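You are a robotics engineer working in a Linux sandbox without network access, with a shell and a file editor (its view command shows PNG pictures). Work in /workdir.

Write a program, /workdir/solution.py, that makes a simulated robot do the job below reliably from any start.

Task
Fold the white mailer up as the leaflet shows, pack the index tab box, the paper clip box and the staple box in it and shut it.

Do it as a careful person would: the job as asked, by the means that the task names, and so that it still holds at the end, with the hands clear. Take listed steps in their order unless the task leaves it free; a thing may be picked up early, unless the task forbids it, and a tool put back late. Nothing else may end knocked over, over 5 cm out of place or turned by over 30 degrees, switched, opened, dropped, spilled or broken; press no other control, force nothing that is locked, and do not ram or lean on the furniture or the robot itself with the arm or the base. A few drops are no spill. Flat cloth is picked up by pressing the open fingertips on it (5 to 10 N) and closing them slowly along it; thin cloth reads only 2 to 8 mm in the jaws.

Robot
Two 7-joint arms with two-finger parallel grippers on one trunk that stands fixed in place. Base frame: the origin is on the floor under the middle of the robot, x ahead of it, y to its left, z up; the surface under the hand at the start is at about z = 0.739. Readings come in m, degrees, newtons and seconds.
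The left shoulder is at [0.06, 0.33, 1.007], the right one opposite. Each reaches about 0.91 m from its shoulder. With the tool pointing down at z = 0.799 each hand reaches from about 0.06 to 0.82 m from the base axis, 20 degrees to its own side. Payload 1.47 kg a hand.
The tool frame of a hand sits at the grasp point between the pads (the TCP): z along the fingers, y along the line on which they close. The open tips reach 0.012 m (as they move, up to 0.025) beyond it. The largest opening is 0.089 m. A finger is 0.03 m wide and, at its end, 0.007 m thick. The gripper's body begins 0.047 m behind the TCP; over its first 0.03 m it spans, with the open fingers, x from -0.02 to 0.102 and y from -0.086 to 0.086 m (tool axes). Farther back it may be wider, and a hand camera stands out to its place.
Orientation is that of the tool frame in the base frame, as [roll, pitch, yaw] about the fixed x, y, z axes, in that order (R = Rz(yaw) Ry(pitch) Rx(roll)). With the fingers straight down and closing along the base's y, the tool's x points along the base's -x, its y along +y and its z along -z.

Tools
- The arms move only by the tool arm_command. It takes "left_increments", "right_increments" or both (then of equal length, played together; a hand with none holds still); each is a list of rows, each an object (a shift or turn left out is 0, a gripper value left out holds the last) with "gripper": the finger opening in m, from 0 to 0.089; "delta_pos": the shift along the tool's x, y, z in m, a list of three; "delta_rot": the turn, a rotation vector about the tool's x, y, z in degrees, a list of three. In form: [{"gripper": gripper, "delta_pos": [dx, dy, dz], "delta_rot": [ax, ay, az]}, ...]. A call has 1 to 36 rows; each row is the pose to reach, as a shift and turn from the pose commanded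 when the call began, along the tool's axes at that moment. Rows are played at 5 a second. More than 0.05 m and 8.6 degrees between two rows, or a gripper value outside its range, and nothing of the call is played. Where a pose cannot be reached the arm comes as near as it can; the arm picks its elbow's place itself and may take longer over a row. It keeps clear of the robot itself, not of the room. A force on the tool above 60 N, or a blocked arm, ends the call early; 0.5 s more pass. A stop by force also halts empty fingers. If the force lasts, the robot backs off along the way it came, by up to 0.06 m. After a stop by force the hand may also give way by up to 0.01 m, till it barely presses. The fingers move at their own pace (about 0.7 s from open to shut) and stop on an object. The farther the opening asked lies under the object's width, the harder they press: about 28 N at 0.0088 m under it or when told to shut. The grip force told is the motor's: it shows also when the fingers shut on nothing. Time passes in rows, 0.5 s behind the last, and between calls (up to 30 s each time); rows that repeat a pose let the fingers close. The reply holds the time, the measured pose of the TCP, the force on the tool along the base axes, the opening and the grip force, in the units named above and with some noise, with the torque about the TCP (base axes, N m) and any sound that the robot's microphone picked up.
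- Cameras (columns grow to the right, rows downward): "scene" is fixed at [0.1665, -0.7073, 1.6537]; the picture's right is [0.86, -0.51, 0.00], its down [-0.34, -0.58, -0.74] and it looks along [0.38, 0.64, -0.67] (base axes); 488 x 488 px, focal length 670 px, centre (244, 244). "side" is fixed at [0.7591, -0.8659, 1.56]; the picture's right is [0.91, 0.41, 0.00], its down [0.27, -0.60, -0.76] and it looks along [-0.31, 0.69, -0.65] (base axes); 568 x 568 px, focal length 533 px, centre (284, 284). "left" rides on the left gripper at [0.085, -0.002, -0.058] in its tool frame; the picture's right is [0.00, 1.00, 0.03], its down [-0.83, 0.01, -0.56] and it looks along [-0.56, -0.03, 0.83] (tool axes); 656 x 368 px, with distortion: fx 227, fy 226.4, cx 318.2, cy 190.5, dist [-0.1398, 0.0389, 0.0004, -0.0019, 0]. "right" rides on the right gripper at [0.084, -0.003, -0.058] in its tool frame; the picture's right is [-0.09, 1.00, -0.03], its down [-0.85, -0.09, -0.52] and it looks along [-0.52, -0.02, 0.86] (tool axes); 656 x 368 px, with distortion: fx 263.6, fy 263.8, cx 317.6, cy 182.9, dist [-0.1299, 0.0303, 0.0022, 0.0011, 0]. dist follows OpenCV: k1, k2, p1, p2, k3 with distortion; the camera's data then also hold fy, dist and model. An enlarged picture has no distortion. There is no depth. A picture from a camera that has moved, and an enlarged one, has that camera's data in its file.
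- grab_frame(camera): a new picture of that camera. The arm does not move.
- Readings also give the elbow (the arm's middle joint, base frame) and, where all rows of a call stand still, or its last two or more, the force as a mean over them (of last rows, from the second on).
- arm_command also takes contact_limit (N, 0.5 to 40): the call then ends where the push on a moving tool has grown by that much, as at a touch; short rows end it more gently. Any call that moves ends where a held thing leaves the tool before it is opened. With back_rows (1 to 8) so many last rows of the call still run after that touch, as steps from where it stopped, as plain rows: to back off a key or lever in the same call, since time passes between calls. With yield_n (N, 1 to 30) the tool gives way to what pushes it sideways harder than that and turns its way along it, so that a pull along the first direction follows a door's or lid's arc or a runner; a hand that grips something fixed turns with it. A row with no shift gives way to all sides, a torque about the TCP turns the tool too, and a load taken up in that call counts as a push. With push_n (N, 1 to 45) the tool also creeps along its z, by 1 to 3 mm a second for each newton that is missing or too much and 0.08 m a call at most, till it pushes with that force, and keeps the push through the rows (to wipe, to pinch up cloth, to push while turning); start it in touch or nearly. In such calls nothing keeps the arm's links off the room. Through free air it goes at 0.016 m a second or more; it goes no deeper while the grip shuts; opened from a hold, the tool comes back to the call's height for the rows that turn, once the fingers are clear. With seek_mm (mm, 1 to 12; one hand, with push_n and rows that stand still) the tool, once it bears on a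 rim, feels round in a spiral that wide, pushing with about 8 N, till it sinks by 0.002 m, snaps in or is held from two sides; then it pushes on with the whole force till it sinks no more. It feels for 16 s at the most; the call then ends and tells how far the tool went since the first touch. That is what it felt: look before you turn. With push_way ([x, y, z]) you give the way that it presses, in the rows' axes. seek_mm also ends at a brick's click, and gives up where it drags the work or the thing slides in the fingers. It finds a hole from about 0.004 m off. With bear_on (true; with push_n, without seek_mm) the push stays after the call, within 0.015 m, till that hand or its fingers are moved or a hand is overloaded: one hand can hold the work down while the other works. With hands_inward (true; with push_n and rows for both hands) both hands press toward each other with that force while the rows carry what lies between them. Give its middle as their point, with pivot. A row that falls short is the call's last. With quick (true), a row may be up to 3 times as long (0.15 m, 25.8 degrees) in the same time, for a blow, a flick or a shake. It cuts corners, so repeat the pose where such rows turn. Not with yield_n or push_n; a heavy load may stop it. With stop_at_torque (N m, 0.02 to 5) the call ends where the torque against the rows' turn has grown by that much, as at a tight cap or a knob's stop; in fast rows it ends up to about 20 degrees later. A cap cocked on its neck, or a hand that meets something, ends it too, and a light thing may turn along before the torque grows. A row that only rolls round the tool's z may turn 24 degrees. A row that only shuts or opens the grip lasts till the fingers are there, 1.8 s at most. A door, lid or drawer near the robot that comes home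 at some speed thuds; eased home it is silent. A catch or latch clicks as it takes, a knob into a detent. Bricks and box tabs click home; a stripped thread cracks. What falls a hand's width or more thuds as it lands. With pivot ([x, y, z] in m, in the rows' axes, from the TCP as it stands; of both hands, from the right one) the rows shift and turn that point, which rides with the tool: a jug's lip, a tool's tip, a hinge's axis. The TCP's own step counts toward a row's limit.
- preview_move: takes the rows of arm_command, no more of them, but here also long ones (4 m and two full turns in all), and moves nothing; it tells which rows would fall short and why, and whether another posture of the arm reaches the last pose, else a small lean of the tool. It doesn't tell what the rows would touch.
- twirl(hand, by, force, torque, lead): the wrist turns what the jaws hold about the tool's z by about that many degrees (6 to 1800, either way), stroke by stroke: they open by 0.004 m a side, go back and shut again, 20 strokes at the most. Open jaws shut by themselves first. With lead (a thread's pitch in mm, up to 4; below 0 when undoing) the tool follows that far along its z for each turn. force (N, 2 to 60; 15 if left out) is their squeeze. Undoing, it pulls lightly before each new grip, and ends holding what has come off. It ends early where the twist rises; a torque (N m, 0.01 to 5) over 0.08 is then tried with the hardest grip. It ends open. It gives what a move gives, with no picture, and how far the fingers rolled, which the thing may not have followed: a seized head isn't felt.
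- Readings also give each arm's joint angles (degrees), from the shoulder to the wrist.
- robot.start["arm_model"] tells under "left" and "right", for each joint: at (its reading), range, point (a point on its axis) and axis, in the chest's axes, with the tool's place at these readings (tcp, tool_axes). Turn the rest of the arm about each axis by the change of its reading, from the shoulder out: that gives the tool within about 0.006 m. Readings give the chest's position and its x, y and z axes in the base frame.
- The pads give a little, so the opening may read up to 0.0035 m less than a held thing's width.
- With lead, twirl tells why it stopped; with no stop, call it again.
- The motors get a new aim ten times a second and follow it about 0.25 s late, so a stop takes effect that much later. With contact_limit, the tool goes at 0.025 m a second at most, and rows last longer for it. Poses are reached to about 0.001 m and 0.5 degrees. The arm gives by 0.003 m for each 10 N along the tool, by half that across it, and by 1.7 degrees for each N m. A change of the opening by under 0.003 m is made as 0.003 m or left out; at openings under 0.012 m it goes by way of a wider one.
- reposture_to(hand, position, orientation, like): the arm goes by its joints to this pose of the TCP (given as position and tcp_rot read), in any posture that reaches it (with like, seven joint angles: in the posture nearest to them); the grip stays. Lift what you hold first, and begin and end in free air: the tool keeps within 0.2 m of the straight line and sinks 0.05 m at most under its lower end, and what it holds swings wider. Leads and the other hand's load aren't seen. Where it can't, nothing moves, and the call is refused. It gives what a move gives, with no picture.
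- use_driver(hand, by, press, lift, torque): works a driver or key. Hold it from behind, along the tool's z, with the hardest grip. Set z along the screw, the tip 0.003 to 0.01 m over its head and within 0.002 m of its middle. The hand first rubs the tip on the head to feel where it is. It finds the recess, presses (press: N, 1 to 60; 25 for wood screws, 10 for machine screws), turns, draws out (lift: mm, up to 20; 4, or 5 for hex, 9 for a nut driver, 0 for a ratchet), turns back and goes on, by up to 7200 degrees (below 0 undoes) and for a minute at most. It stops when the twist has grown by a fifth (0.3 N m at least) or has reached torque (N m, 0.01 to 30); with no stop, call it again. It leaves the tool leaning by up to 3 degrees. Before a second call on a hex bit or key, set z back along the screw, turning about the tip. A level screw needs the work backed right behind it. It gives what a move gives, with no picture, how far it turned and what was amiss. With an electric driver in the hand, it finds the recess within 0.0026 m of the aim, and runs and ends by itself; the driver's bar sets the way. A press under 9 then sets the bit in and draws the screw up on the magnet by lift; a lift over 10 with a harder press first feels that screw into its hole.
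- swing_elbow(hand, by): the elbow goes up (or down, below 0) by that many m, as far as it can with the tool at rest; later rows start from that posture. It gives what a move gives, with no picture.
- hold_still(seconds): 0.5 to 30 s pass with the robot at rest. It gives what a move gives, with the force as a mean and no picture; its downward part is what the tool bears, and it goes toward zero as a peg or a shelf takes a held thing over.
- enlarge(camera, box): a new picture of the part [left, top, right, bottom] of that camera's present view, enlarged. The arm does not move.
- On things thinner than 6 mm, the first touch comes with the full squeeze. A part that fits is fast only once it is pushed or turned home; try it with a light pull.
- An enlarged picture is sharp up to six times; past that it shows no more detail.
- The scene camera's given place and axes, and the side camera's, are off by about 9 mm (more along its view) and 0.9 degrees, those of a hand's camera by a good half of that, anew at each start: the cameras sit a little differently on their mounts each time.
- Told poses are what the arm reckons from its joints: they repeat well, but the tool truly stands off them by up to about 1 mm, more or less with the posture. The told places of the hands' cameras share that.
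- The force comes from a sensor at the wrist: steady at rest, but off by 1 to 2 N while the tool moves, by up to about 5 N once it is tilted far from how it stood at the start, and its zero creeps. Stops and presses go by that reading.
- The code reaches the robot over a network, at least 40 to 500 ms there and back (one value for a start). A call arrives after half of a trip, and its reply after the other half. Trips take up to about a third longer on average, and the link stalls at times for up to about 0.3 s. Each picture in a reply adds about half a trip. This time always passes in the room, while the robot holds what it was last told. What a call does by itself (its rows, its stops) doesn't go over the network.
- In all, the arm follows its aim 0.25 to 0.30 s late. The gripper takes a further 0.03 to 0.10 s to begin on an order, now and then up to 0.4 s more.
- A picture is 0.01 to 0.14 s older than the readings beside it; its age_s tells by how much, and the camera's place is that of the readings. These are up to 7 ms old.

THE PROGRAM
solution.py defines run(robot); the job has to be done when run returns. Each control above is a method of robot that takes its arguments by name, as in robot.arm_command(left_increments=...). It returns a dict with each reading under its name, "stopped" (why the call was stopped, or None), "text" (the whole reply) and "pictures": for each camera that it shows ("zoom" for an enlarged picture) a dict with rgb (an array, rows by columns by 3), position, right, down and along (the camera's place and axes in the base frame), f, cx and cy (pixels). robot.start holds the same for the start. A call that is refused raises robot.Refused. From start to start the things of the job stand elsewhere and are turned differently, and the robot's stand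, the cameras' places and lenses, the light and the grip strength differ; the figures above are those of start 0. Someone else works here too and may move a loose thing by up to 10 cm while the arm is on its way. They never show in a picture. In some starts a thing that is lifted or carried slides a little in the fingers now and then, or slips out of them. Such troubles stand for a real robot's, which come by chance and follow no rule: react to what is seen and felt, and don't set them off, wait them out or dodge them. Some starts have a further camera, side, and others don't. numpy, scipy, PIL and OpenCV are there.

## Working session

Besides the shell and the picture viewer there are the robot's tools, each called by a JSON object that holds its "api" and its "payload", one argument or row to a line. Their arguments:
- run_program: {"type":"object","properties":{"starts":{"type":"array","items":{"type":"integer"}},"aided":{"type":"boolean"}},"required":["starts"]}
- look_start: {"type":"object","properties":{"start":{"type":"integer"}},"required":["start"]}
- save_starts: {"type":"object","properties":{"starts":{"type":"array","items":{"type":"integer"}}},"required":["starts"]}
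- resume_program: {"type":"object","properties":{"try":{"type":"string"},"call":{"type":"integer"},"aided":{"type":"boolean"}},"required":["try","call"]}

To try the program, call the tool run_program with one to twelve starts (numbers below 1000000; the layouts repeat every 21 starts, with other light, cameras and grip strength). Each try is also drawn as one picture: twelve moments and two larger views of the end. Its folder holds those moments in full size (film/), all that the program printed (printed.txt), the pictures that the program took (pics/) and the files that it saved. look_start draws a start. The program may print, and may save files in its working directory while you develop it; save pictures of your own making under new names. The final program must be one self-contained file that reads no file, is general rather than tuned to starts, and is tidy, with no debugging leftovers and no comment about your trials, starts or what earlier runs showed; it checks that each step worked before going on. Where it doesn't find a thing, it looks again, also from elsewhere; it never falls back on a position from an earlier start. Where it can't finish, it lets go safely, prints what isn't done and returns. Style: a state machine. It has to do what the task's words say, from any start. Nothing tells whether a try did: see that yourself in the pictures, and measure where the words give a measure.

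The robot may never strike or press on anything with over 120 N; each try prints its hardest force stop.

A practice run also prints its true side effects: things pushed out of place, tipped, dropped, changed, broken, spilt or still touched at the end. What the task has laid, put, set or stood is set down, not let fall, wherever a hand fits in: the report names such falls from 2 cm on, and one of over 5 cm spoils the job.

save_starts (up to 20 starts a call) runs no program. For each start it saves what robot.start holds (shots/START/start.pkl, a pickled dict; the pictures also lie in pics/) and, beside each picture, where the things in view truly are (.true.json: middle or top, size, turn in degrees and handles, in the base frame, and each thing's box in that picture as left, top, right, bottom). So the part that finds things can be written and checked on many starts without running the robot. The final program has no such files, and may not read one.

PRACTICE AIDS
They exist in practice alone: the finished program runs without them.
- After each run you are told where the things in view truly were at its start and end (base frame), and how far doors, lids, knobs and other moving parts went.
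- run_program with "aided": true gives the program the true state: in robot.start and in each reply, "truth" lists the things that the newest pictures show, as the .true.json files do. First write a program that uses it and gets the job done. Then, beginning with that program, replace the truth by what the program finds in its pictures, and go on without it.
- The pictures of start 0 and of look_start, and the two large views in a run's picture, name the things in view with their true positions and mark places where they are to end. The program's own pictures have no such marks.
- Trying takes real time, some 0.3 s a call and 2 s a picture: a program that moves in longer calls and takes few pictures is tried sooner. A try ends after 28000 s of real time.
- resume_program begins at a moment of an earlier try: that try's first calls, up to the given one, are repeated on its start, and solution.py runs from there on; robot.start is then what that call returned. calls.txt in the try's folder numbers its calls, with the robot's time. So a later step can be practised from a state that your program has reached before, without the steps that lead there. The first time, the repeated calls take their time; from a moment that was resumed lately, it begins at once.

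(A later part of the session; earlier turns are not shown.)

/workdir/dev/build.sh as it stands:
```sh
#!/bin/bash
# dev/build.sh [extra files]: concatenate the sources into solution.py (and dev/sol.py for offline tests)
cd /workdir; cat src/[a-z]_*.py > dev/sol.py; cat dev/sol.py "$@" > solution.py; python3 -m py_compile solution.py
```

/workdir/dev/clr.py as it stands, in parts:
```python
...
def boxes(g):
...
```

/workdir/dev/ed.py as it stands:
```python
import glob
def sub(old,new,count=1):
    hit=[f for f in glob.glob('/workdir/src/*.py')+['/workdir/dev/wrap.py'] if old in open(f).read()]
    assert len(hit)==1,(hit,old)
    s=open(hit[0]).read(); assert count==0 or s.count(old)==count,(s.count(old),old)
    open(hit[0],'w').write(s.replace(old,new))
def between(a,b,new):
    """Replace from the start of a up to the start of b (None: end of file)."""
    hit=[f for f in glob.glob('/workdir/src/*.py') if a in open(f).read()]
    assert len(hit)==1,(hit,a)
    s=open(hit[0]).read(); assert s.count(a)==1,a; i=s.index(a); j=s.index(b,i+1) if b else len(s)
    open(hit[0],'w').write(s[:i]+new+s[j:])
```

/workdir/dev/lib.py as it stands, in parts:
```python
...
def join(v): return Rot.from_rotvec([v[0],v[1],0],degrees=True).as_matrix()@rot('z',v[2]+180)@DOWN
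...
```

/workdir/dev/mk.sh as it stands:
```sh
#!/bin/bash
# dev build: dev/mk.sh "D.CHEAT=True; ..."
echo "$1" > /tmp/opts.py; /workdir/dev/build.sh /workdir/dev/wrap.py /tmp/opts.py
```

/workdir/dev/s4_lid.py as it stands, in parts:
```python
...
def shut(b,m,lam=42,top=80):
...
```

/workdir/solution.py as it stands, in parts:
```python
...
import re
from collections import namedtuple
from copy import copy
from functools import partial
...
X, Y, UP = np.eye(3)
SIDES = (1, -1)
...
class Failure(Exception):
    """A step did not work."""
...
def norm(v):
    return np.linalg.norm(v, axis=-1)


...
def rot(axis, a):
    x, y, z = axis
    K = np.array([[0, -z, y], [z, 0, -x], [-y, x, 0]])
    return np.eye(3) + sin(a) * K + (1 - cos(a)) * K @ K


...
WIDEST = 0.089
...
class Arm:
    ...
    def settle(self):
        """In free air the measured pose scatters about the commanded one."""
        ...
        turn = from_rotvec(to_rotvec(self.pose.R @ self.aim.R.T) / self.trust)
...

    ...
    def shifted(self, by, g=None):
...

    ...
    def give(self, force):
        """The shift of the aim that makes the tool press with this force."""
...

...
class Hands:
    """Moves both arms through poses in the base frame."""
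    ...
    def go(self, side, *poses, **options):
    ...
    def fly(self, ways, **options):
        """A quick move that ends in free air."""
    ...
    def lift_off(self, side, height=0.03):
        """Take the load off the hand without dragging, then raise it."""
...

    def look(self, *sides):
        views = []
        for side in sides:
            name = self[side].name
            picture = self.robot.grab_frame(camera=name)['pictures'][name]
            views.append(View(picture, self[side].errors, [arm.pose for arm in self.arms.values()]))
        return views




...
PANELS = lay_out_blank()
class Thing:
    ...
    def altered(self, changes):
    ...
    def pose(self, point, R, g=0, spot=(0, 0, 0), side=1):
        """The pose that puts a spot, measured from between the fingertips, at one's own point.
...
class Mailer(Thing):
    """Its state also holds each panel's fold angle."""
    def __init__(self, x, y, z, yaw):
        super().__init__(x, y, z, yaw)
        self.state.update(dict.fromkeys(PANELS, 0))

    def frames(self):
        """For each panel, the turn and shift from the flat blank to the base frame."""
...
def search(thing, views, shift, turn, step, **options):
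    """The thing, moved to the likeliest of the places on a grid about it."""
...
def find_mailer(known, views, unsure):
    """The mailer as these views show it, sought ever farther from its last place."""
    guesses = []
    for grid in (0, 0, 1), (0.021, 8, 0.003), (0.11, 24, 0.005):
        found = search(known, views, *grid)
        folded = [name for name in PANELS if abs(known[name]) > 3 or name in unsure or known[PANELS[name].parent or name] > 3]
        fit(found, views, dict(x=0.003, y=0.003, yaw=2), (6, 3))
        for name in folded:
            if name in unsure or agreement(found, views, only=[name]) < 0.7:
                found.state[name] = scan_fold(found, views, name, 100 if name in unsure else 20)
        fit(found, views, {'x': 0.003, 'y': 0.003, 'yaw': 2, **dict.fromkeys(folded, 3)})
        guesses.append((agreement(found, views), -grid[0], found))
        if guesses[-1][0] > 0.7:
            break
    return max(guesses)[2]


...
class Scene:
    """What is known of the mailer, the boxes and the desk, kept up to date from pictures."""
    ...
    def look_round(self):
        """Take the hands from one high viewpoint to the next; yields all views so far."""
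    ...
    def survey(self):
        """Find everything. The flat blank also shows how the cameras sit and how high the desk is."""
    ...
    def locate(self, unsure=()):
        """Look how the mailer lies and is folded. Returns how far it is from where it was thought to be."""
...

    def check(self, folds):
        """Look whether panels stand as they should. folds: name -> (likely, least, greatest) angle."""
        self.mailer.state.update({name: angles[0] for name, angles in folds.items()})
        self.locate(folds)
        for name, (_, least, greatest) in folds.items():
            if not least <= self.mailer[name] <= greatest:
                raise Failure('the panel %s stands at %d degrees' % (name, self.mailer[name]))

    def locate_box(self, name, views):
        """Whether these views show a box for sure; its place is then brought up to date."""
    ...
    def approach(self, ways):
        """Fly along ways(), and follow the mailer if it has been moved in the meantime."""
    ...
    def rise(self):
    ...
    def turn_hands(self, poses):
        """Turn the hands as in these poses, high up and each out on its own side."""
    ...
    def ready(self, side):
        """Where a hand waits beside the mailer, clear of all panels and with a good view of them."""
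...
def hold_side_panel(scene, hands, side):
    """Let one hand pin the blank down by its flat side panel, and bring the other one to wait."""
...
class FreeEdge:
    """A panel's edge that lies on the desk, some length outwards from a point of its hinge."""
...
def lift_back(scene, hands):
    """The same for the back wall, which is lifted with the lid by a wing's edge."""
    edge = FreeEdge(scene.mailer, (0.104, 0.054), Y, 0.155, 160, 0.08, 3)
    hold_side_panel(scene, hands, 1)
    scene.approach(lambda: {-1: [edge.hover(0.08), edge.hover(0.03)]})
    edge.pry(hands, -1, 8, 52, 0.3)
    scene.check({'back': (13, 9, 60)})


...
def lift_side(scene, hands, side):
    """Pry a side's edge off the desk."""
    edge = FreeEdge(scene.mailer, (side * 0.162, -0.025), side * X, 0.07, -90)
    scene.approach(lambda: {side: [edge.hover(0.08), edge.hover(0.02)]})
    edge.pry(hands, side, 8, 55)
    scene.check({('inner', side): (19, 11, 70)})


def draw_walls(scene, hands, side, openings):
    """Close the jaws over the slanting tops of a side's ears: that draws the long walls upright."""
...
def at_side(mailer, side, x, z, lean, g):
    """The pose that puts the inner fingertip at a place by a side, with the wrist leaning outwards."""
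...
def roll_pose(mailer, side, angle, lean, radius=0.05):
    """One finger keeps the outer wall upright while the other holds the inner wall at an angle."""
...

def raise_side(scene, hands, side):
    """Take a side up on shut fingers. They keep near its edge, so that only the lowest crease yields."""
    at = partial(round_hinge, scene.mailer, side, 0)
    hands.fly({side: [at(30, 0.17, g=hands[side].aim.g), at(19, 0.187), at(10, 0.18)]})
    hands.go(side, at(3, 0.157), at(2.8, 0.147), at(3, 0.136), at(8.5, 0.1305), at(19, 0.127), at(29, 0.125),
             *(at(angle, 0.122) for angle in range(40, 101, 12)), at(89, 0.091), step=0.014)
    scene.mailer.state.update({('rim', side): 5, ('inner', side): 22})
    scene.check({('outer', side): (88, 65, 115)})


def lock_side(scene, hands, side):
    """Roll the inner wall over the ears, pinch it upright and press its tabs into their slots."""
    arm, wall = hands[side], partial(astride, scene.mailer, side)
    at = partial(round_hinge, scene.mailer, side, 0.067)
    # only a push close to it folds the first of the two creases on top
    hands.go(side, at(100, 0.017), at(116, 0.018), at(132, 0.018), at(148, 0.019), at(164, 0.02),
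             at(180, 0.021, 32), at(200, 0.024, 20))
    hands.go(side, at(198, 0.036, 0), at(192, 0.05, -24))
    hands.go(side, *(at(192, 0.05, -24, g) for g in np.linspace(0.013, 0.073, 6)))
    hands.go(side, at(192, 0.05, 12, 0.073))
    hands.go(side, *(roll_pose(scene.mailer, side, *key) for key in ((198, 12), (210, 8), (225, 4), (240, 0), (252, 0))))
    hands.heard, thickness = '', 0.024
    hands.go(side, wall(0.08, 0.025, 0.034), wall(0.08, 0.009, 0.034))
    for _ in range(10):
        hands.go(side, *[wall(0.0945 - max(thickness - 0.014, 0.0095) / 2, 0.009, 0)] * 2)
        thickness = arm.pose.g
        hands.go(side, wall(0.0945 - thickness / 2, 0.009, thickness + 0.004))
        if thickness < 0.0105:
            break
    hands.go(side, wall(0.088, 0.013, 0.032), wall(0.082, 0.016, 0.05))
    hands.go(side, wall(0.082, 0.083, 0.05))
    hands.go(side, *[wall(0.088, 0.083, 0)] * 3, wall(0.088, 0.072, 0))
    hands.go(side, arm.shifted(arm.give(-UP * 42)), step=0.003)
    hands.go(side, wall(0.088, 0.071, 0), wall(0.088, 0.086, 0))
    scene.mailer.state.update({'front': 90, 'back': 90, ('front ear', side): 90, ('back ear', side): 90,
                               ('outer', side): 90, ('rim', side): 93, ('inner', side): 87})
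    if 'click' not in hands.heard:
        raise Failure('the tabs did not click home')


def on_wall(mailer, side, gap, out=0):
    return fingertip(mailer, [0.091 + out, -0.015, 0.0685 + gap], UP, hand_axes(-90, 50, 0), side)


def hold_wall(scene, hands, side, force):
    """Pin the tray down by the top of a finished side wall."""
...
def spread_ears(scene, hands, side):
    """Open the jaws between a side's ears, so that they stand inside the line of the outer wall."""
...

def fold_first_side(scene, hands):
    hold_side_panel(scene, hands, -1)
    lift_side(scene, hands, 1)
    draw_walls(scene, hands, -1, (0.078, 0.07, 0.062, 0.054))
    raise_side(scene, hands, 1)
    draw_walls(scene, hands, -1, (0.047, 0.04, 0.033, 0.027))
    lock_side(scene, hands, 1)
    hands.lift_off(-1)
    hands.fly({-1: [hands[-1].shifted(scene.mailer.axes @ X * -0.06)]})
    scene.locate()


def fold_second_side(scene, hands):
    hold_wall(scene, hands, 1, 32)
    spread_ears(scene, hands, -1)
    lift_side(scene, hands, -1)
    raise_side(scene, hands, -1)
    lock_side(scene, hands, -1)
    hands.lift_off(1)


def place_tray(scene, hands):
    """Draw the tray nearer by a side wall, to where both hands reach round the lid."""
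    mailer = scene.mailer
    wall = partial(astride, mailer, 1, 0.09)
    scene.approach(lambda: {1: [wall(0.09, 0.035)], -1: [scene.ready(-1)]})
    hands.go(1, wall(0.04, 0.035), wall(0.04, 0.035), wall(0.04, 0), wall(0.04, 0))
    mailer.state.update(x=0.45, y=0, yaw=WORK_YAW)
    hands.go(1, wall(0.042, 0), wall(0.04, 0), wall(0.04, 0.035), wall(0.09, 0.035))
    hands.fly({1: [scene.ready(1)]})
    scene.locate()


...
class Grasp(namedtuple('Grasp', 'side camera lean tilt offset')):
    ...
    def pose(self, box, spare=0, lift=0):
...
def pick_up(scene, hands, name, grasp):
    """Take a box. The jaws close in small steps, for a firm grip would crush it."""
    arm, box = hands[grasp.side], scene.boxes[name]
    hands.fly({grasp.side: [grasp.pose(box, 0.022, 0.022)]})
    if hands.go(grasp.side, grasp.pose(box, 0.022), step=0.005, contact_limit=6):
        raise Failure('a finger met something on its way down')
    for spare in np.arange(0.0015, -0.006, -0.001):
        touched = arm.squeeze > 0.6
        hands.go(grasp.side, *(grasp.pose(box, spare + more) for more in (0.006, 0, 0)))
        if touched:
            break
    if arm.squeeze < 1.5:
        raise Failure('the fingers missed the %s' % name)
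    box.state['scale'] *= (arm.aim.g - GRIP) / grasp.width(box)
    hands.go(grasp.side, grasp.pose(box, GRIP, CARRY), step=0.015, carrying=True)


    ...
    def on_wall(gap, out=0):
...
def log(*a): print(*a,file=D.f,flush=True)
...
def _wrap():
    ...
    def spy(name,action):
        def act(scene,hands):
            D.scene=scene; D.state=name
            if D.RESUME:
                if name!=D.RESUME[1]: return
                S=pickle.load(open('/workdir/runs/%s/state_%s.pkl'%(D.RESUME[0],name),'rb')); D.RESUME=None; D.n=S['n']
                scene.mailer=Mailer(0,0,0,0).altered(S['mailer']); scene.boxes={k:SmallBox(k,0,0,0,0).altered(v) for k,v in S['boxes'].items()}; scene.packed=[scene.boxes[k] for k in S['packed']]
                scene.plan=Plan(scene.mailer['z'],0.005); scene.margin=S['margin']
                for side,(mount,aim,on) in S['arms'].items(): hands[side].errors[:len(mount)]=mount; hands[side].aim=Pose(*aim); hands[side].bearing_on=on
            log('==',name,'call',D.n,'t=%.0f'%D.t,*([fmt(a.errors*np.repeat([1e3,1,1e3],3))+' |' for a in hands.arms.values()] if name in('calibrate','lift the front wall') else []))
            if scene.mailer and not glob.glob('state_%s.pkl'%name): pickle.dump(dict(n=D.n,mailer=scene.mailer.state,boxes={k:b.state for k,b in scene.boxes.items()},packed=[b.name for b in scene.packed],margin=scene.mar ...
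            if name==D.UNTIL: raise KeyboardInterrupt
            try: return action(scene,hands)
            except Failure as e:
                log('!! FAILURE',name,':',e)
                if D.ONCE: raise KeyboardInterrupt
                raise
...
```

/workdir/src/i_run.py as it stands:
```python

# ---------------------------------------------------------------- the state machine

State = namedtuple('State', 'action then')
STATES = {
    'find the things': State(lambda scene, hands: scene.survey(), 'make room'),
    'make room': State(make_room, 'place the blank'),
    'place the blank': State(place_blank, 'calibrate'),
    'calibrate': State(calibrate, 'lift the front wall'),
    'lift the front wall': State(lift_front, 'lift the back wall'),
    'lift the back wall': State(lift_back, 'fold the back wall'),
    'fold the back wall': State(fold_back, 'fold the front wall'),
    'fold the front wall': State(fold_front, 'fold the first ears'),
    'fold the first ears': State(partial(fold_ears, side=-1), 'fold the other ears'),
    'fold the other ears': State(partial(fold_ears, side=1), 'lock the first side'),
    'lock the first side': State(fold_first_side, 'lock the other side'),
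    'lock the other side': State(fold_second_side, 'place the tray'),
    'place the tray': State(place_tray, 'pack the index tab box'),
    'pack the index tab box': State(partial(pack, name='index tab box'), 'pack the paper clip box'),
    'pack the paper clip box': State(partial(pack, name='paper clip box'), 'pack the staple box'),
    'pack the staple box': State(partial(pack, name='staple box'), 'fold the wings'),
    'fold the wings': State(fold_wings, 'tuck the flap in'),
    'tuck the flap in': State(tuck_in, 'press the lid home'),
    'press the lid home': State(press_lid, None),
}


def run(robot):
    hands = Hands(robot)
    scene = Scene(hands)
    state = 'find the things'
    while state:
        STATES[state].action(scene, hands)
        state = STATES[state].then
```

```bash
cd /workdir && mkdir -p bak && cp -r src bak/src_078 && PYTHONPATH=dev python3 - <<'EOF'
from ed import *
# --- locked panels are not fitted
sub('''        self.state.update(dict.fromkeys(PANELS, 0))
''','''        self.state.update(dict.fromkeys(PANELS, 0))
        self.locked = {'base'}
''')
sub('''    guesses = []
    for grid in (0, 0, 1), (0.021, 8, 0.003), (0.11, 24, 0.005):
        found = search(known, views, *grid)
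        folded = [name for name in PANELS if abs(known[name]) > 3 or name in unsure or known[PANELS[name].parent or name] > 3]
''','''    folded = [name for name, panel in PANELS.items()
              if name not in known.locked and (name in unsure or abs(known[name]) > 3 or known[panel.parent] > 3)]
    guesses = []
    for grid in (0, 0, 1), (0.021, 8, 0.003), (0.11, 24, 0.005):
        found = search(known, views, *grid)
''')
sub('''    def check(self, folds):''','''    def find_again(self):
        """Study the mailer afresh from beside it. If it is not there, seek it from high up first."""
        def study():
            self.turn_hands({side: self.ready(side) for side in SIDES})
            self.hands.fly({side: [self.ready(side)] for side in SIDES})
            self.locate(PANELS)

        try:
            study()
        except Failure:
            self.rise()
            *_, views = self.look_round()
            self.mailer.state.update(find_mailer(self.mailer, views, ()).state)
            study()

    def check(self, folds):''')
between('def raise_side(','def on_wall(','''def raise_side(scene, hands, side):
    """Take a side up on shut fingers. They keep near its edge, so that only the lowest crease yields."""
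    mailer = scene.mailer
    at = partial(round_hinge, mailer, side, 0)
    hands.fly({side: [at(30, 0.17, g=hands[side].aim.g), at(19, 0.187), at(10, 0.18)]})
    hands.go(side, at(3, 0.157), at(2.8, 0.147), at(3, 0.136), at(8.5, 0.1305), at(19, 0.127), at(29, 0.125),
             *(at(angle, 0.122) for angle in range(40, 101, 12)), at(89, 0.091), step=0.014)
    mailer.state.update({('rim', side): 5, ('inner', side): 22})
    scene.check({('outer', side): (88, 65, 115)})


def fold_rim(scene, hands, side):
    """Fold the first of the two creases on top, which takes a push close to it, and open the jaws over it."""
    at = partial(round_hinge, scene.mailer, side, 0.067)
    hands.go(side, at(100, 0.017), at(116, 0.018), at(132, 0.018), at(148, 0.019), at(164, 0.02),
             at(180, 0.021, 32), at(200, 0.024, 20))
    hands.go(side, at(198, 0.036, 0), *(at(192, 0.05, -24, g) for g in np.linspace(0, 0.073, 7)), at(192, 0.05, 12, 0.073))


def catch_side(scene, hands, side):
    """Put the open jaws over a side that has sprung open, and stand it up again."""
    def over(outer, gap=0):
        x, _, z = (0.093, 0, 0) + rot(Y, 90 - outer) @ (-0.049, 0, 0.062 + gap)
        return at_side(scene.mailer, side, x, z, 106 - outer, 0.073)

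    outer = max(scene.mailer['outer', side], 42)
    hands.fly({side: [over(outer, 0.06)]})
    hands.go(side, *map(over, np.linspace(outer, 90, 7)), step=0.014)


def lock_side(scene, hands, side):
    """Roll the inner wall over the ears, pinch it upright and press its tabs into their slots."""
    mailer, arm = scene.mailer, hands[side]
    wall = partial(astride, mailer, side)
    hands.heard, thickness = '', 0.024
    hands.go(side, *(roll_pose(mailer, side, *key) for key in ((198, 12), (210, 8), (225, 4), (240, 0), (252, 0))))
    hands.go(side, wall(0.08, 0.025, 0.034), wall(0.08, 0.009, 0.034))
    for _ in range(10):
        hands.go(side, *[wall(0.0945 - max(thickness - 0.014, 0.0095) / 2, 0.009, 0)] * 2)
        thickness = arm.pose.g
        hands.go(side, wall(0.0945 - thickness / 2, 0.009, thickness + 0.004))
        if thickness < 0.0105:
            break
    hands.go(side, wall(0.088, 0.013, 0.032), wall(0.082, 0.016, 0.05), wall(0.082, 0.016, 0.05), wall(0.082, 0.083, 0.05))
    hands.go(side, *[wall(0.088, 0.083, 0)] * 3, wall(0.088, 0.072, 0))
    hands.go(side, arm.shifted(arm.give(-UP * 42)), step=0.003)
    hands.go(side, wall(0.088, 0.071, 0), wall(0.088, 0.086, 0))
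    if 'click' not in hands.heard:
        mailer.state.update({('outer', side): 47, ('rim', side): 52, ('inner', side): 52})
        raise Failure('the tabs did not click home')
    angles = {'front': 89, 'back': 89, ('front ear', side): 90, ('back ear', side): 90,
              ('outer', side): 90, ('rim', side): 94, ('inner', side): 86}
    mailer.state.update(angles)
    mailer.locked.update(angles)


''')
between('def fold_first_side(','def place_tray(','''def fold_first_side(scene, hands):
    sprung = scene.mailer['rim', 1] + scene.mailer['inner', 1] > 55
    hold_side_panel(scene, hands, -1)
    lift_side(scene, hands, 1)
    draw_walls(scene, hands, -1, (0.078, 0.07, 0.062, 0.054))
    if not sprung:
        raise_side(scene, hands, 1)
    draw_walls(scene, hands, -1, (0.047, 0.04, 0.033, 0.027))
    (catch_side if sprung else fold_rim)(scene, hands, 1)
    lock_side(scene, hands, 1)
    hands.lift_off(-1)
    hands.fly({-1: [hands[-1].shifted(scene.mailer.axes @ X * -0.06)]})


def fold_second_side(scene, hands):
    scene.approach(lambda: {1: [on_wall(scene.mailer, 1, 0.015)]})
    hold_wall(scene, hands, 1, 32)
    if scene.mailer['rim', -1] + scene.mailer['inner', -1] > 55:
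        catch_side(scene, hands, -1)
    else:
        if scene.mailer['outer', -1] < 10:
            spread_ears(scene, hands, -1)
        lift_side(scene, hands, -1)
        raise_side(scene, hands, -1)
        fold_rim(scene, hands, -1)
    lock_side(scene, hands, -1)
    hands.lift_off(1)


''')
sub('''    edge = FreeEdge(scene.mailer, (side * 0.162, -0.025), side * X, 0.07, -90)
''','''    if sum(scene.mailer[panel, side] for panel in ('outer', 'rim', 'inner')) > 14:
        return
    edge = FreeEdge(scene.mailer, (side * 0.162, -0.025), side * X, 0.07, -90)
''')
sub('''    edge = FreeEdge(scene.mailer, (0.104, 0.054), Y, 0.155, 160, 0.08, 3)
''','''    if scene.mailer['back'] > 10:
        return
    edge = FreeEdge(scene.mailer, (0.104, 0.054), Y, 0.155, 160, 0.08, 3)
''')
sub('''    def look(self, *sides):''','''    def let_go(self):
        """Free both hands and draw them back, last the one that pins the mailer down."""
        for side, arm in sorted(self.arms.items(), key=lambda item: item[1].force[2]):
            unload, g = arm.give(arm.force), min(arm.pose.g + 0.025, WIDEST) if arm.pose.g > 0.002 else 0
            with suppress(Failure, self.robot.Refused):
                self.go(side, *[arm.shifted(unload, g)] * 3, arm.shifted(unload + 0.03 * UP - 0.07 * arm.aim.R[:, 2], g),
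                        step=0.012)
                arm.settle()

    def look(self, *sides):''')
sub("from collections import namedtuple\n","from collections import Counter, namedtuple\nfrom contextlib import suppress\n")
sub('''        raise Failure('a finger met something on its way down')
''','''        raise Failure('a finger met something on its way down')
    if scene.locate_box(name, hands.look(grasp.side)) and norm(scene.boxes[name].origin - box.origin) > 0.008:
        raise Failure('the %s has been moved' % name)
    scene.boxes[name] = box
''')
open('src/i_run.py','w').write('''

# ---------------------------------------------------------------- the state machine

ATTEMPTS = 4
State = namedtuple('State', 'action then after_failure', defaults=[None])
STATES = {
    'find the things': State(lambda scene, hands: scene.survey(), 'make room'),
    'make room': State(make_room, 'place the blank'),
    'place the blank': State(place_blank, 'calibrate', 'find the things'),
    'calibrate': State(calibrate, 'lift the front wall', 'find the things'),
    'lift the front wall': State(lift_front, 'lift the back wall', 'place the blank'),
    'lift the back wall': State(lift_back, 'fold the back wall'),
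    'fold the back wall': State(fold_back, 'fold the front wall', 'lift the back wall'),
    'fold the front wall': State(fold_front, 'fold the first ears'),
    'fold the first ears': State(partial(fold_ears, side=-1), 'fold the other ears'),
    'fold the other ears': State(partial(fold_ears, side=1), 'lock the first side'),
    'lock the first side': State(fold_first_side, 'lock the other side'),
    'lock the other side': State(fold_second_side, 'place the tray'),
    'place the tray': State(place_tray, 'pack the index tab box'),
    'pack the index tab box': State(partial(pack, name='index tab box'), 'pack the paper clip box'),
    'pack the paper clip box': State(partial(pack, name='paper clip box'), 'pack the staple box'),
    'pack the staple box': State(partial(pack, name='staple box'), 'fold the wings'),
    'fold the wings': State(fold_wings, 'tuck the flap in'),
    'tuck the flap in': State(tuck_in, 'press the lid home', 'fold the wings'),
    'press the lid home': State(press_lid, None),
}


def run(robot):
    hands = Hands(robot)
    scene = Scene(hands)
    state, failures, upset = 'find the things', Counter(), False
    while state:
        try:
            if upset and state != 'find the things':
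                scene.find_again()
            STATES[state].action(scene, hands)
            state, upset = STATES[state].then, False
        except (Failure, robot.Refused) as trouble:
            print('Could not %s: %s.' % (state, trouble))
            hands.let_go()
            failures[state] += 1
            if failures[state] == ATTEMPTS:
                print('Not done: %s.' % ', '.join(list(STATES)[list(STATES).index(state):]))
                return
            state, upset = STATES[state].after_failure or state, True
    print('The mailer is folded, packed and shut.')
''')
sub("scene.mailer=Mailer(0,0,0,0).altered(S['mailer']);","scene.mailer=Mailer(0,0,0,0).altered(S['mailer']); scene.mailer.locked=S.get('locked',{'base'});")
sub("mailer=scene.mailer.state,boxes={k:b.state","mailer=scene.mailer.state,locked=scene.mailer.locked,boxes={k:b.state")
EOF
cat > dev/brief.sh <<'EOF'
#!/bin/bash
# dev/brief.sh RUNNUMBER : one-glance result of each start
for d in /workdir/runs/$1_start*; do echo "--- $(basename $d): $(grep '^== ' $d/log.txt | tail -2 | tr '\n' ' ' | cut -c1-110)"; grep -E '^!!|REFUSED|SHORT|crack|thud|Error' $d/log.txt | cut -c1-${2:-150} | head -${3:-8}; done
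EOF
chmod +x dev/brief.sh; dev/mk.sh "D.ONCE=True"; python3 -m pyflakes solution.py 2>/dev/null | head
```

```text
(no output)
```

{"api": "run_program", "payload": {
  "starts": [0,2,4,5,7,12],
  "aided": true
}}

```text
start 0: the program ran to its end; ended at 614 s after 414 calls; force stops 0; side effects: none; picture: runs/079_start0/film.png
truly, at the start (base frame, m): white mailer middle [0.637, -0.007, 0.741], turned 119.0 degrees; index tab box middle [0.604, -0.235, 0.748], turned 167.0 degrees; white mailer inside top [0.633, -0.009, 0.742], turned 119.0 degrees; paper clip box middle [0.72, -0.268, 0.748], turned 164.0 degrees; staple box middle [0.624, 0.3, 0.747], turned 29.0 degrees; white mailer right inner wall middle [0.543, 0.166, 0.741], turned to 0.0 degrees (shut 90.0, open 0.0); white mailer right wall top middle [0.559, 0.135, 0.741], turned to 0.0 degrees (shut 90.0, open 0.0); white mailer right outer wall middle [0.577, 0.103, 0.741], turned to -0.0 degrees (shut 90.0, open 0.0); white mailer right back ear middle [0.508, 0.052, 0.741], turned to 0.0 degrees (shut 90.0, open 0.0); white mailer right front ear middle [0.657, 0.133, 0.741], turned to -0.0 degrees (shut 90.0, open 0.0); white mailer right lid wing middle [0.436, 0.004, 0.741], turned to 0.0 degrees (shut 90.0, open 0.0); white mailer back wall middle [0.561, -0.049, 0.741], turned to -0.0 degrees (shut 90.0, open 0.0); large slotted disc middle [0.505, -0.788, 0.758], turned -67.0 degrees; white mailer front wall middle [0.713, 0.034, 0.741], turned to 0.0 degrees (shut 90.0, open 0.0); white mailer lid middle [0.486, -0.09, 0.741], turned to -0.0 degrees (shut 90.0, open 0.0); white mailer tuck flap middle [0.415, -0.128, 0.741], turned to -0.0 degrees (shut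 90.0, open 0.0)
truly, at the end (base frame, m): white mailer middle [0.439, -0.001, 0.741], turned 90.0 degrees; index tab box middle [0.435, 0.0, 0.751], turned 179.0 degrees; white mailer inside top [0.435, -0.001, 0.742], turned 90.0 degrees; paper clip box middle [0.435, 0.0, 0.768], turned 180.0 degrees; staple box middle [0.434, 0.0, 0.784], turned 0.0 degrees; white mailer left wall top middle [0.439, -0.091, 0.806], turned to 93.7 degrees (shut 90.0, open 0.0); white mailer right wall top middle [0.44, 0.089, 0.806], turned to 92.2 degrees (shut 90.0, open 0.0); white mailer left front ear middle [0.469, -0.091, 0.772], turned to 89.5 degrees (shut 90.0, open 0.0); white mailer right front ear middle [0.47, 0.089, 0.772], turned to 89.5 degrees (shut 90.0, open 0.0); white mailer left outer wall middle [0.439, -0.095, 0.774], turned to 89.6 degrees (shut 90.0, open 0.0); white mailer right outer wall middle [0.44, 0.093, 0.774], turned to 89.6 degrees (shut 90.0, open 0.0); white mailer left inner wall middle [0.439, -0.087, 0.774], turned to 85.6 degrees (shut 90.0, open 0.0); white mailer left lid wing middle [0.437, -0.083, 0.78], turned to 89.1 degrees (shut 90.0, open 0.0); white mailer right inner wall middle [0.44, 0.085, 0.774], turned to 87.2 degrees (shut 90.0, open 0.0); white mailer right lid wing middle [0.439, 0.081, 0.78], turned to 89.1 degrees (shut 90.0, open 0.0); white mailer left back ear middle [0.409, -0.091, 0.772], turned to 89.5 degrees (shut 90.0, open 0.0)
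truly, parts that move: white mailer right inner wall turns from 90 (shut) to 0 (open) degrees: 0 at the start, 0 to 109.7 on the way, 87.2 at the end; white mailer right wall top turns from 90 (shut) to 0 (open) degrees: 0 at the start, 0 to 98.8 on the way, 92.2 at the end; white mailer right outer wall turns from 90 (shut) to 0 (open) degrees: -0 at the start, -0.1 to 90.4 on the way, 89.6 at the end; white mailer right back ear turns from 90 (shut) to 0 (open) degrees: 0 at the start, -15.7 to 169.9 on the way, 89.5 at the end; white mailer right front ear turns from 90 (shut) to 0 (open) degrees: -0 at the start, -13.7 to 172 on the way, 89.5 at the end; white mailer right lid wing turns from 90 (shut) to 0 (open) degrees: 0 at the start, -1.4 to 96.9 on the way, 89.1 at the end; white mailer back wall turns from 90 (shut) to 0 (open) degrees: -0 at the start, -0 to 144.7 on the way, 91.2 at the end; white mailer front wall turns from 90 (shut) to 0 (open) degrees: 0 at the start, 0 to 144.2 on the way, 89.2 at the end
The mailer is folded, packed and shut.

start 2: the program ran to its end; ended at 349 s after 240 calls; force stops 0; side effects: starter box left front ear is still touched; starter box left back ear is still touched; picture: runs/079_start2/film.png
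truly, at the start (base frame, m): white mailer middle [0.675, 0.019, 0.75], turned 116.0 degrees; index tab box middle [0.771, -0.277, 0.757], turned -175.0 degrees; white mailer inside top [0.672, 0.018, 0.752], turned 116.0 degrees; paper clip box middle [0.654, 0.344, 0.758], turned 121.0 degrees; staple box middle [0.622, -0.222, 0.757], turned -146.0 degrees; white mailer right lid wing middle [0.475, 0.039, 0.75], turned to 0.0 degrees (shut 90.0, open 0.0); white mailer right back ear middle [0.549, 0.084, 0.75], turned to 0.0 degrees (shut 90.0, open 0.0); white mailer right inner wall middle [0.588, 0.196, 0.75], turned to 0.0 degrees (shut 90.0, open 0.0); white mailer right wall top middle [0.604, 0.165, 0.75], turned to 0.0 degrees (shut 90.0, open 0.0); white mailer right outer wall middle [0.62, 0.132, 0.75], turned to -0.0 degrees (shut 90.0, open 0.0); white mailer lid middle [0.522, -0.056, 0.75], turned to -0.0 degrees (shut 90.0, open 0.0); white mailer tuck flap middle [0.449, -0.092, 0.75], turned to -0.0 degrees (shut 90.0, open 0.0); white mailer back wall middle [0.598, -0.019, 0.75], turned to -0.0 degrees (shut 90.0, open 0.0); white mailer left lid wing middle [0.568, -0.151, 0.75], turned to 0.0 degrees (shut 90.0, open 0.0); white mailer right front ear middle [0.701, 0.159, 0.75], turned to -0.0 degrees (shut 90.0, open 0.0); white mailer left back ear middle [0.649, -0.12, 0.75], turned to 0.0 degrees (shut 90.0, open 0.0)
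truly, at the end (base frame, m): white mailer middle [0.563, -0.021, 0.75], turned 92.0 degrees; index tab box middle [0.699, -0.379, 0.757], turned 177.0 degrees; white mailer inside top [0.559, -0.021, 0.752], turned 92.0 degrees; paper clip box middle [0.654, 0.344, 0.758], turned 121.0 degrees; staple box middle [0.42, -0.3, 0.757], turned -152.0 degrees; white mailer right wall top middle [0.56, 0.083, 0.817], turned to 45.7 degrees (shut 90.0, open 0.0); white mailer left back ear middle [0.536, -0.113, 0.781], turned to 88.3 degrees (shut 90.0, open 0.0); white mailer left front ear middle [0.602, -0.118, 0.785], turned to 70.0 degrees (shut 90.0, open 0.0); white mailer right inner wall middle [0.561, 0.051, 0.812], turned to 70.8 degrees (shut 90.0, open 0.0); white mailer left lid wing middle [0.518, -0.128, 0.868], turned to 0.0 degrees (shut 90.0, open 0.0); white mailer right lid wing middle [0.511, 0.083, 0.868], turned to -1.1 degrees (shut 90.0, open 0.0); white mailer left outer wall middle [0.567, -0.147, 0.751], turned to 0.7 degrees (shut 90.0, open 0.0); white mailer right front ear middle [0.595, 0.071, 0.785], turned to 86.8 degrees (shut 90.0, open 0.0); white mailer right outer wall middle [0.56, 0.079, 0.783], turned to 78.3 degrees (shut 90.0, open 0.0); white mailer right back ear middle [0.531, 0.068, 0.781], turned to 89.0 degrees (shut 90.0, open 0.0); white mailer left wall top middle [0.568, -0.183, 0.751], turned to 0.5 degrees (shut 90.0, open 0.0)
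truly, parts that move: white mailer right lid wing turns from 90 (shut) to 0 (open) degrees: 0 at the start, -1.6 to 2.7 on the way, -1.1 at the end; white mailer right back ear turns from 90 (shut) to 0 (open) degrees: 0 at the start, -25 to 172 on the way, 89 at the end; white mailer right inner wall turns from 90 (shut) to 0 (open) degrees: 0 at the start, 0 to 115.5 on the way, 70.8 at the end; white mailer right wall top turns from 90 (shut) to 0 (open) degrees: 0 at the start, 0 to 66.6 on the way, 45.7 at the end; white mailer right outer wall turns from 90 (shut) to 0 (open) degrees: -0 at the start, -0 to 90.3 on the way, 78.3 at the end; white mailer lid turns from 90 (shut) to 0 (open) degrees: -0 at the start, -0 to 17.4 on the way, 4.1 at the end; white mailer tuck flap turns from 90 (shut) to 0 (open) degrees: -0 at the start, -0 to -0 on the way, 0 at the end; white mailer back wall turns from 90 (shut) to 0 (open) degrees: -0 at the start, -0 to 147.7 on the way, 81.2 at the end

start 4: the program ran to its end; ended at 96 s after 54 calls; force stops 0; side effects: kit cards broken; the hand isn't clear of kit cards; picture: runs/079_start4/film.png
truly, at the start (base frame, m): white mailer middle [0.602, -0.057, 0.734], turned 32.0 degrees; index tab box middle [0.856, -0.114, 0.741], turned 180.0 degrees; white mailer inside top [0.6, -0.053, 0.736], turned 32.0 degrees; paper clip box middle [0.651, 0.346, 0.74], turned -43.0 degrees; staple box middle [0.561, -0.268, 0.74], turned 118.0 degrees; white mailer tuck flap middle [0.468, 0.157, 0.734], turned to -0.0 degrees (shut 90.0, open 0.0); white mailer lid middle [0.511, 0.088, 0.734], turned to -0.0 degrees (shut 90.0, open 0.0); white mailer left front ear middle [0.551, -0.189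, 0.734], turned to -0.0 degrees (shut 90.0, open 0.0); white mailer right lid wing middle [0.6, 0.145, 0.734], turned to 0.0 degrees (shut 90.0, open 0.0); white mailer left lid wing middle [0.421, 0.032, 0.734], turned to 0.0 degrees (shut 90.0, open 0.0); white mailer left inner wall middle [0.435, -0.162, 0.734], turned to 0.0 degrees (shut 90.0, open 0.0); white mailer left wall top middle [0.465, -0.143, 0.734], turned to 0.0 degrees (shut 90.0, open 0.0); white mailer left outer wall middle [0.495, -0.124, 0.734], turned to -0.0 degrees (shut 90.0, open 0.0); white mailer back wall middle [0.556, 0.017, 0.734], turned to -0.0 degrees (shut 90.0, open 0.0); white mailer right back ear middle [0.653, 0.076, 0.734], turned to 0.0 degrees (shut 90.0, open 0.0); white mailer front wall middle [0.648, -0.13, 0.734], turned to 0.0 degrees (shut 90.0, open 0.0)
truly, at the end (base frame, m): white mailer middle [0.602, -0.057, 0.734], turned 32.0 degrees; index tab box middle [0.853, -0.112, 0.741], turned 179.0 degrees; white mailer inside top [0.6, -0.053, 0.736], turned 32.0 degrees; paper clip box middle [0.651, 0.346, 0.74], turned -43.0 degrees; staple box middle [0.561, -0.268, 0.74], turned 118.0 degrees; white mailer right front ear middle [0.743, -0.068, 0.734], turned to -0.0 degrees (shut 90.0, open 0.0); white mailer right wall top middle [0.739, 0.029, 0.734], turned to 0.0 degrees (shut 90.0, open 0.0); white mailer right inner wall middle [0.769, 0.048, 0.734], turned to 0.0 degrees (shut 90.0, open 0.0); white mailer right outer wall middle [0.709, 0.01, 0.734], turned to -0.0 degrees (shut 90.0, open 0.0); white mailer front wall middle [0.648, -0.13, 0.734], turned to 0.0 degrees (shut 90.0, open 0.0); white mailer right back ear middle [0.653, 0.076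, 0.734], turned to 0.0 degrees (shut 90.0, open 0.0); white mailer left front ear middle [0.551, -0.189, 0.734], turned to -0.0 degrees (shut 90.0, open 0.0); white mailer back wall middle [0.556, 0.017, 0.734], turned to -0.0 degrees (shut 90.0, open 0.0); white mailer left outer wall middle [0.495, -0.124, 0.734], turned to -0.0 degrees (shut 90.0, open 0.0); white mailer right lid wing middle [0.6, 0.145, 0.734], turned to 0.0 degrees (shut 90.0, open 0.0); white mailer left wall top middle [0.465, -0.143, 0.734], turned to 0.0 degrees (shut 90.0, open 0.0)
truly, parts that move: white mailer tuck flap turns from 90 (shut) to 0 (open) degrees: -0 at the start, -0 to -0 on the way, -0 at the end; white mailer lid turns from 90 (shut) to 0 (open) degrees: -0 at the start, -0 to -0 on the way, -0 at the end; white mailer left front ear turns from 90 (shut) to 0 (open) degrees: -0 at the start, -0 to -0 on the way, -0 at the end; white mailer right lid wing turns from 90 (shut) to 0 (open) degrees: 0 at the start, 0 to 0 on the way, 0 at the end; white mailer left lid wing turns from 90 (shut) to 0 (open) degrees: 0 at the start, 0 to 0 on the way, 0 at the end; white mailer left inner wall turns from 90 (shut) to 0 (open) degrees: 0 at the start, 0 to 0 on the way, 0 at the end; white mailer left wall top turns from 90 (shut) to 0 (open) degrees: 0 at the start, 0 to 0 on the way, 0 at the end; white mailer left outer wall turns from 90 (shut) to 0 (open) degrees: -0 at the start, -0 to -0 on the way, -0 at the end

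start 5: the program ran to its end; ended at 243 s after 182 calls; force stops 0; side effects: starter box right side is still touched; starter box right roll is still touched; picture: runs/079_start5/film.png
truly, at the start (base frame, m): white mailer middle [0.54, -0.046, 0.751], turned -68.0 degrees; index tab box middle [0.886, -0.343, 0.757], turned 169.0 degrees; white mailer inside top [0.543, -0.045, 0.753], turned -68.0 degrees; paper clip box middle [0.524, 0.33, 0.758], turned -17.0 degrees; staple box middle [0.415, -0.259, 0.758], turned -91.0 degrees; white mailer left inner wall middle [0.465, 0.136, 0.751], turned to 0.0 degrees (shut 90.0, open 0.0); white mailer left wall top middle [0.478, 0.104, 0.751], turned to 0.0 degrees (shut 90.0, open 0.0); white mailer left outer wall middle [0.492, 0.071, 0.751], turned to -0.0 degrees (shut 90.0, open 0.0); white mailer right front ear middle [0.504, -0.184, 0.751], turned to -0.0 degrees (shut 90.0, open 0.0); white mailer left front ear middle [0.418, 0.027, 0.751], turned to -0.0 degrees (shut 90.0, open 0.0); white mailer left back ear middle [0.575, 0.092, 0.751], turned to 0.0 degrees (shut 90.0, open 0.0); white mailer front wall middle [0.46, -0.079, 0.751], turned to 0.0 degrees (shut 90.0, open 0.0); white mailer right outer wall middle [0.587, -0.163, 0.751], turned to -0.0 degrees (shut 90.0, open 0.0); white mailer right wall top middle [0.601, -0.196, 0.751], turned to 0.0 degrees (shut 90.0, open 0.0); white mailer right inner wall middle [0.614, -0.228, 0.751], turned to 0.0 degrees (shut 90.0, open 0.0); white mailer left lid wing middle [0.658, 0.117, 0.751], turned to 0.0 degrees (shut 90.0, open 0.0)
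truly, at the end (base frame, m): white mailer middle [0.527, 0.002, 0.751], turned 88.0 degrees; index tab box middle [0.702, -0.34, 0.757], turned 169.0 degrees; white mailer inside top [0.523, 0.002, 0.753], turned 88.0 degrees; paper clip box middle [0.524, 0.33, 0.758], turned -17.0 degrees; staple box middle [0.391, -0.319, 0.758], turned -100.0 degrees; white mailer right wall top middle [0.534, 0.164, 0.751], turned to 0.4 degrees (shut 90.0, open 0.0); white mailer right inner wall middle [0.536, 0.199, 0.751], turned to 0.1 degrees (shut 90.0, open 0.0); white mailer right outer wall middle [0.533, 0.128, 0.751], turned to -0.0 degrees (shut 90.0, open 0.0); white mailer right front ear middle [0.616, 0.112, 0.76], turned to 0.2 degrees (shut 90.0, open 0.0); white mailer right back ear middle [0.447, 0.119, 0.751], turned to 0.0 degrees (shut 90.0, open 0.0); white mailer right lid wing middle [0.361, 0.115, 0.751], turned to -0.2 degrees (shut 90.0, open 0.0); white mailer lid middle [0.356, 0.009, 0.752], turned to 0.5 degrees (shut 90.0, open 0.0); white mailer tuck flap middle [0.275, 0.013, 0.752], turned to -0.3 degrees (shut 90.0, open 0.0); white mailer back wall middle [0.441, 0.006, 0.751], turned to -0.0 degrees (shut 90.0, open 0.0); white mailer front wall middle [0.612, -0.002, 0.761], turned to 17.0 degrees (shut 90.0, open 0.0); white mailer left lid wing middle [0.351, -0.096, 0.752], turned to -0.1 degrees (shut 90.0, open 0.0)
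truly, parts that move: white mailer left inner wall turns from 90 (shut) to 0 (open) degrees: 0 at the start, 0 to 0 on the way, 0 at the end; white mailer left wall top turns from 90 (shut) to 0 (open) degrees: 0 at the start, 0 to 0 on the way, -0 at the end; white mailer left outer wall turns from 90 (shut) to 0 (open) degrees: -0 at the start, -0 to -0 on the way, 0 at the end; white mailer right front ear turns from 90 (shut) to 0 (open) degrees: -0 at the start, -0 to 0.2 on the way, 0.2 at the end; white mailer left front ear turns from 90 (shut) to 0 (open) degrees: -0 at the start, -0 to -0 on the way, 0 at the end; white mailer left back ear turns from 90 (shut) to 0 (open) degrees: 0 at the start, 0 to 0 on the way, 0 at the end; white mailer front wall turns from 90 (shut) to 0 (open) degrees: 0 at the start, 0 to 42.1 on the way, 17 at the end; white mailer right outer wall turns from 90 (shut) to 0 (open) degrees: -0 at the start, -0.1 to 0.1 on the way, -0 at the end

start 7: the program ran to its end; ended at 209 s after 160 calls; force stops 0; side effects: starter box right side is still touched; starter box right roll is still touched; picture: runs/079_start7/film.png
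truly, at the start (base frame, m): white mailer middle [0.493, -0.097, 0.738], turned 2.0 degrees; index tab box middle [0.63, -0.316, 0.745], turned -8.0 degrees; white mailer inside top [0.493, -0.093, 0.74], turned 2.0 degrees; paper clip box middle [0.85, -0.167, 0.745], turned -2.0 degrees; staple box middle [0.713, 0.242, 0.745], turned -103.0 degrees; white mailer left lid wing middle [0.381, 0.071, 0.738], turned to 0.0 degrees (shut 90.0, open 0.0); white mailer left front ear middle [0.382, -0.186, 0.738], turned to -0.0 degrees (shut 90.0, open 0.0); white mailer lid middle [0.487, 0.074, 0.738], turned to -0.0 degrees (shut 90.0, open 0.0); white mailer tuck flap middle [0.485, 0.155, 0.738], turned to -0.0 degrees (shut 90.0, open 0.0); white mailer left back ear middle [0.376, -0.016, 0.738], turned to 0.0 degrees (shut 90.0, open 0.0); white mailer front wall middle [0.496, -0.183, 0.738], turned to 0.0 degrees (shut 90.0, open 0.0); white mailer back wall middle [0.49, -0.011, 0.738], turned to -0.0 degrees (shut 90.0, open 0.0); white mailer left outer wall middle [0.367, -0.101, 0.738], turned to -0.0 degrees (shut 90.0, open 0.0); white mailer left wall top middle [0.331, -0.103, 0.738], turned to 0.0 degrees (shut 90.0, open 0.0); white mailer left inner wall middle [0.296, -0.104, 0.738], turned to 0.0 degrees (shut 90.0, open 0.0); white mailer right lid wing middle [0.593, 0.078, 0.738], turned to 0.0 degrees (shut 90.0, open 0.0)
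truly, at the end (base frame, m): white mailer middle [0.553, -0.008, 0.739], turned 87.0 degrees; index tab box middle [0.689, -0.321, 0.745], turned -8.0 degrees; white mailer inside top [0.549, -0.007, 0.74], turned 87.0 degrees; paper clip box middle [0.69, -0.452, 0.745], turned -24.0 degrees; staple box middle [0.713, 0.242, 0.745], turned -103.0 degrees; white mailer right wall top middle [0.56, 0.154, 0.738], turned to 0.2 degrees (shut 90.0, open 0.0); white mailer right inner wall middle [0.561, 0.189, 0.739], turned to 0.0 degrees (shut 90.0, open 0.0); white mailer right outer wall middle [0.558, 0.118, 0.738], turned to -0.0 degrees (shut 90.0, open 0.0); white mailer right front ear middle [0.641, 0.102, 0.748], turned to 0.0 degrees (shut 90.0, open 0.0); white mailer right lid wing middle [0.386, 0.106, 0.747], turned to 0.4 degrees (shut 90.0, open 0.0); white mailer right back ear middle [0.473, 0.11, 0.741], turned to 0.2 degrees (shut 90.0, open 0.0); white mailer lid middle [0.382, 0.0, 0.747], turned to -0.9 degrees (shut 90.0, open 0.0); white mailer tuck flap middle [0.301, 0.004, 0.752], turned to -0.1 degrees (shut 90.0, open 0.0); white mailer back wall middle [0.466, -0.004, 0.741], turned to 4.4 degrees (shut 90.0, open 0.0); white mailer front wall middle [0.637, -0.011, 0.749], turned to 18.4 degrees (shut 90.0, open 0.0); white mailer left lid wing middle [0.377, -0.106, 0.747], turned to -0.0 degrees (shut 90.0, open 0.0)
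truly, parts that move: white mailer left lid wing turns from 90 (shut) to 0 (open) degrees: 0 at the start, 0 to 0 on the way, -0 at the end; white mailer left front ear turns from 90 (shut) to 0 (open) degrees: -0 at the start, -0 to -0 on the way, 0 at the end; white mailer lid turns from 90 (shut) to 0 (open) degrees: -0 at the start, -0.9 to 13.7 on the way, -0.9 at the end; white mailer tuck flap turns from 90 (shut) to 0 (open) degrees: -0 at the start, -0.1 to -0 on the way, -0.1 at the end; white mailer left back ear turns from 90 (shut) to 0 (open) degrees: 0 at the start, 0 to 0 on the way, 0 at the end; white mailer front wall turns from 90 (shut) to 0 (open) degrees: 0 at the start, 0 to 43.8 on the way, 18.4 at the end; white mailer back wall turns from 90 (shut) to 0 (open) degrees: -0 at the start, -0 to 13.7 on the way, 4.4 at the end; white mailer left outer wall turns from 90 (shut) to 0 (open) degrees: -0 at the start, -0 to -0 on the way, 0 at the end

start 12: the program ran to its end; ended at 175 s after 116 calls; force stops 0; side effects: none; picture: runs/079_start12/film.png
truly, at the start (base frame, m): white mailer middle [0.513, 0.039, 0.737], turned -90.0 degrees; index tab box middle [0.878, -0.277, 0.743], turned -166.0 degrees; white mailer inside top [0.517, 0.039, 0.739], turned -90.0 degrees; paper clip box middle [0.651, -0.209, 0.744], turned 108.0 degrees; staple box middle [0.388, 0.296, 0.744], turned -135.0 degrees; white mailer left front ear middle [0.428, 0.153, 0.737], turned to -0.0 degrees (shut 90.0, open 0.0); white mailer left outer wall middle [0.513, 0.165, 0.737], turned to -0.0 degrees (shut 90.0, open 0.0); white mailer left wall top middle [0.513, 0.201, 0.737], turned to 0.0 degrees (shut 90.0, open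 0.0); white mailer front wall middle [0.427, 0.039, 0.737], turned to 0.0 degrees (shut 90.0, open 0.0); white mailer left inner wall middle [0.513, 0.236, 0.737], turned to 0.0 degrees (shut 90.0, open 0.0); white mailer right inner wall middle [0.513, -0.158, 0.737], turned to 0.0 degrees (shut 90.0, open 0.0); white mailer left back ear middle [0.598, 0.152, 0.737], turned to 0.0 degrees (shut 90.0, open 0.0); white mailer right wall top middle [0.513, -0.123, 0.737], turned to 0.0 degrees (shut 90.0, open 0.0); white mailer back wall middle [0.599, 0.039, 0.737], turned to -0.0 degrees (shut 90.0, open 0.0); white mailer right front ear middle [0.428, -0.075, 0.737], turned to -0.0 degrees (shut 90.0, open 0.0); white mailer right outer wall middle [0.513, -0.087, 0.737], turned to -0.0 degrees (shut 90.0, open 0.0)
truly, at the end (base frame, m): white mailer middle [0.493, 0.033, 0.737], turned 124.0 degrees; index tab box middle [0.7, -0.359, 0.743], turned -172.0 degrees; white mailer inside top [0.49, 0.031, 0.739], turned 124.0 degrees; paper clip box middle [0.56, -0.429, 0.744], turned 85.0 degrees; staple box middle [0.388, 0.296, 0.744], turned -135.0 degrees; white mailer left back ear middle [0.487, -0.109, 0.737], turned to 0.0 degrees (shut 90.0, open 0.0); white mailer front wall middle [0.564, 0.082, 0.737], turned to -0.1 degrees (shut 90.0, open 0.0); white mailer left lid wing middle [0.412, -0.151, 0.737], turned to -0.0 degrees (shut 90.0, open 0.0); white mailer right front ear middle [0.499, 0.175, 0.737], turned to -0.0 degrees (shut 90.0, open 0.0); white mailer left outer wall middle [0.564, -0.071, 0.737], turned to 0.0 degrees (shut 90.0, open 0.0); white mailer left wall top middle [0.585, -0.1, 0.737], turned to -0.1 degrees (shut 90.0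, open 0.0); white mailer left inner wall middle [0.605, -0.129, 0.737], turned to 0.1 degrees (shut 90.0, open 0.0); white mailer back wall middle [0.422, -0.016, 0.737], turned to 0.0 degrees (shut 90.0, open 0.0); white mailer lid middle [0.352, -0.064, 0.737], turned to 0.0 degrees (shut 90.0, open 0.0); white mailer left front ear middle [0.628, -0.013, 0.737], turned to 0.0 degrees (shut 90.0, open 0.0); white mailer right outer wall middle [0.422, 0.137, 0.737], turned to 0.0 degrees (shut 90.0, open 0.0)
truly, parts that move: white mailer left front ear turns from 90 (shut) to 0 (open) degrees: -0 at the start, -0 to -0 on the way, 0 at the end; white mailer left outer wall turns from 90 (shut) to 0 (open) degrees: -0 at the start, -0 to -0 on the way, 0 at the end; white mailer left wall top turns from 90 (shut) to 0 (open) degrees: 0 at the start, -0.1 to 0 on the way, -0.1 at the end; white mailer front wall turns from 90 (shut) to 0 (open) degrees: 0 at the start, -0.1 to 0 on the way, -0.1 at the end; white mailer left inner wall turns from 90 (shut) to 0 (open) degrees: 0 at the start, 0 to 0.1 on the way, 0.1 at the end; white mailer right inner wall turns from 90 (shut) to 0 (open) degrees: 0 at the start, 0 to 0.1 on the way, 0.1 at the end; white mailer left back ear turns from 90 (shut) to 0 (open) degrees: 0 at the start, 0 to 0 on the way, 0 at the end; white mailer right wall top turns from 90 (shut) to 0 (open) degrees: 0 at the start, 0 to 0 on the way, -0 at the end
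```

```bash
cd /workdir; dev/brief.sh 079
```

```text
--- 079_start0: == END == time 614 real 783 cpu 43 
--- 079_start12: == place the blank call 54 t=91 == time 175 real 189 cpu 20 
!! FAILURE place the blank : the mailer is not seen as it should be
--- 079_start2: == lock the first side call 202 t=288 == time 349 real 400 cpu 26 
!! FAILURE lock the first side : the tabs did not click home
--- 079_start4: == make room call 15 t=25 == time 96 real 105 cpu 13 
#27 t=53 pick_up R(171.8 -176.7 8.0) F(-0 0 -0) o47.1 heard: crack stopped in row 3 (right hand): the held thing left the tool |
!! FAILURE make room : the fingers missed the index tab box
--- 079_start5: == lift the back wall call 158 t=213 == time 242 real 258 cpu 18 
!! FAILURE lift the back wall : the panel back stands at 0 degrees
--- 079_start7: == lift the back wall call 135 t=179 == time 208 real 238 cpu 17 
!! FAILURE lift the back wall : the panel back stands at 4 degrees
```

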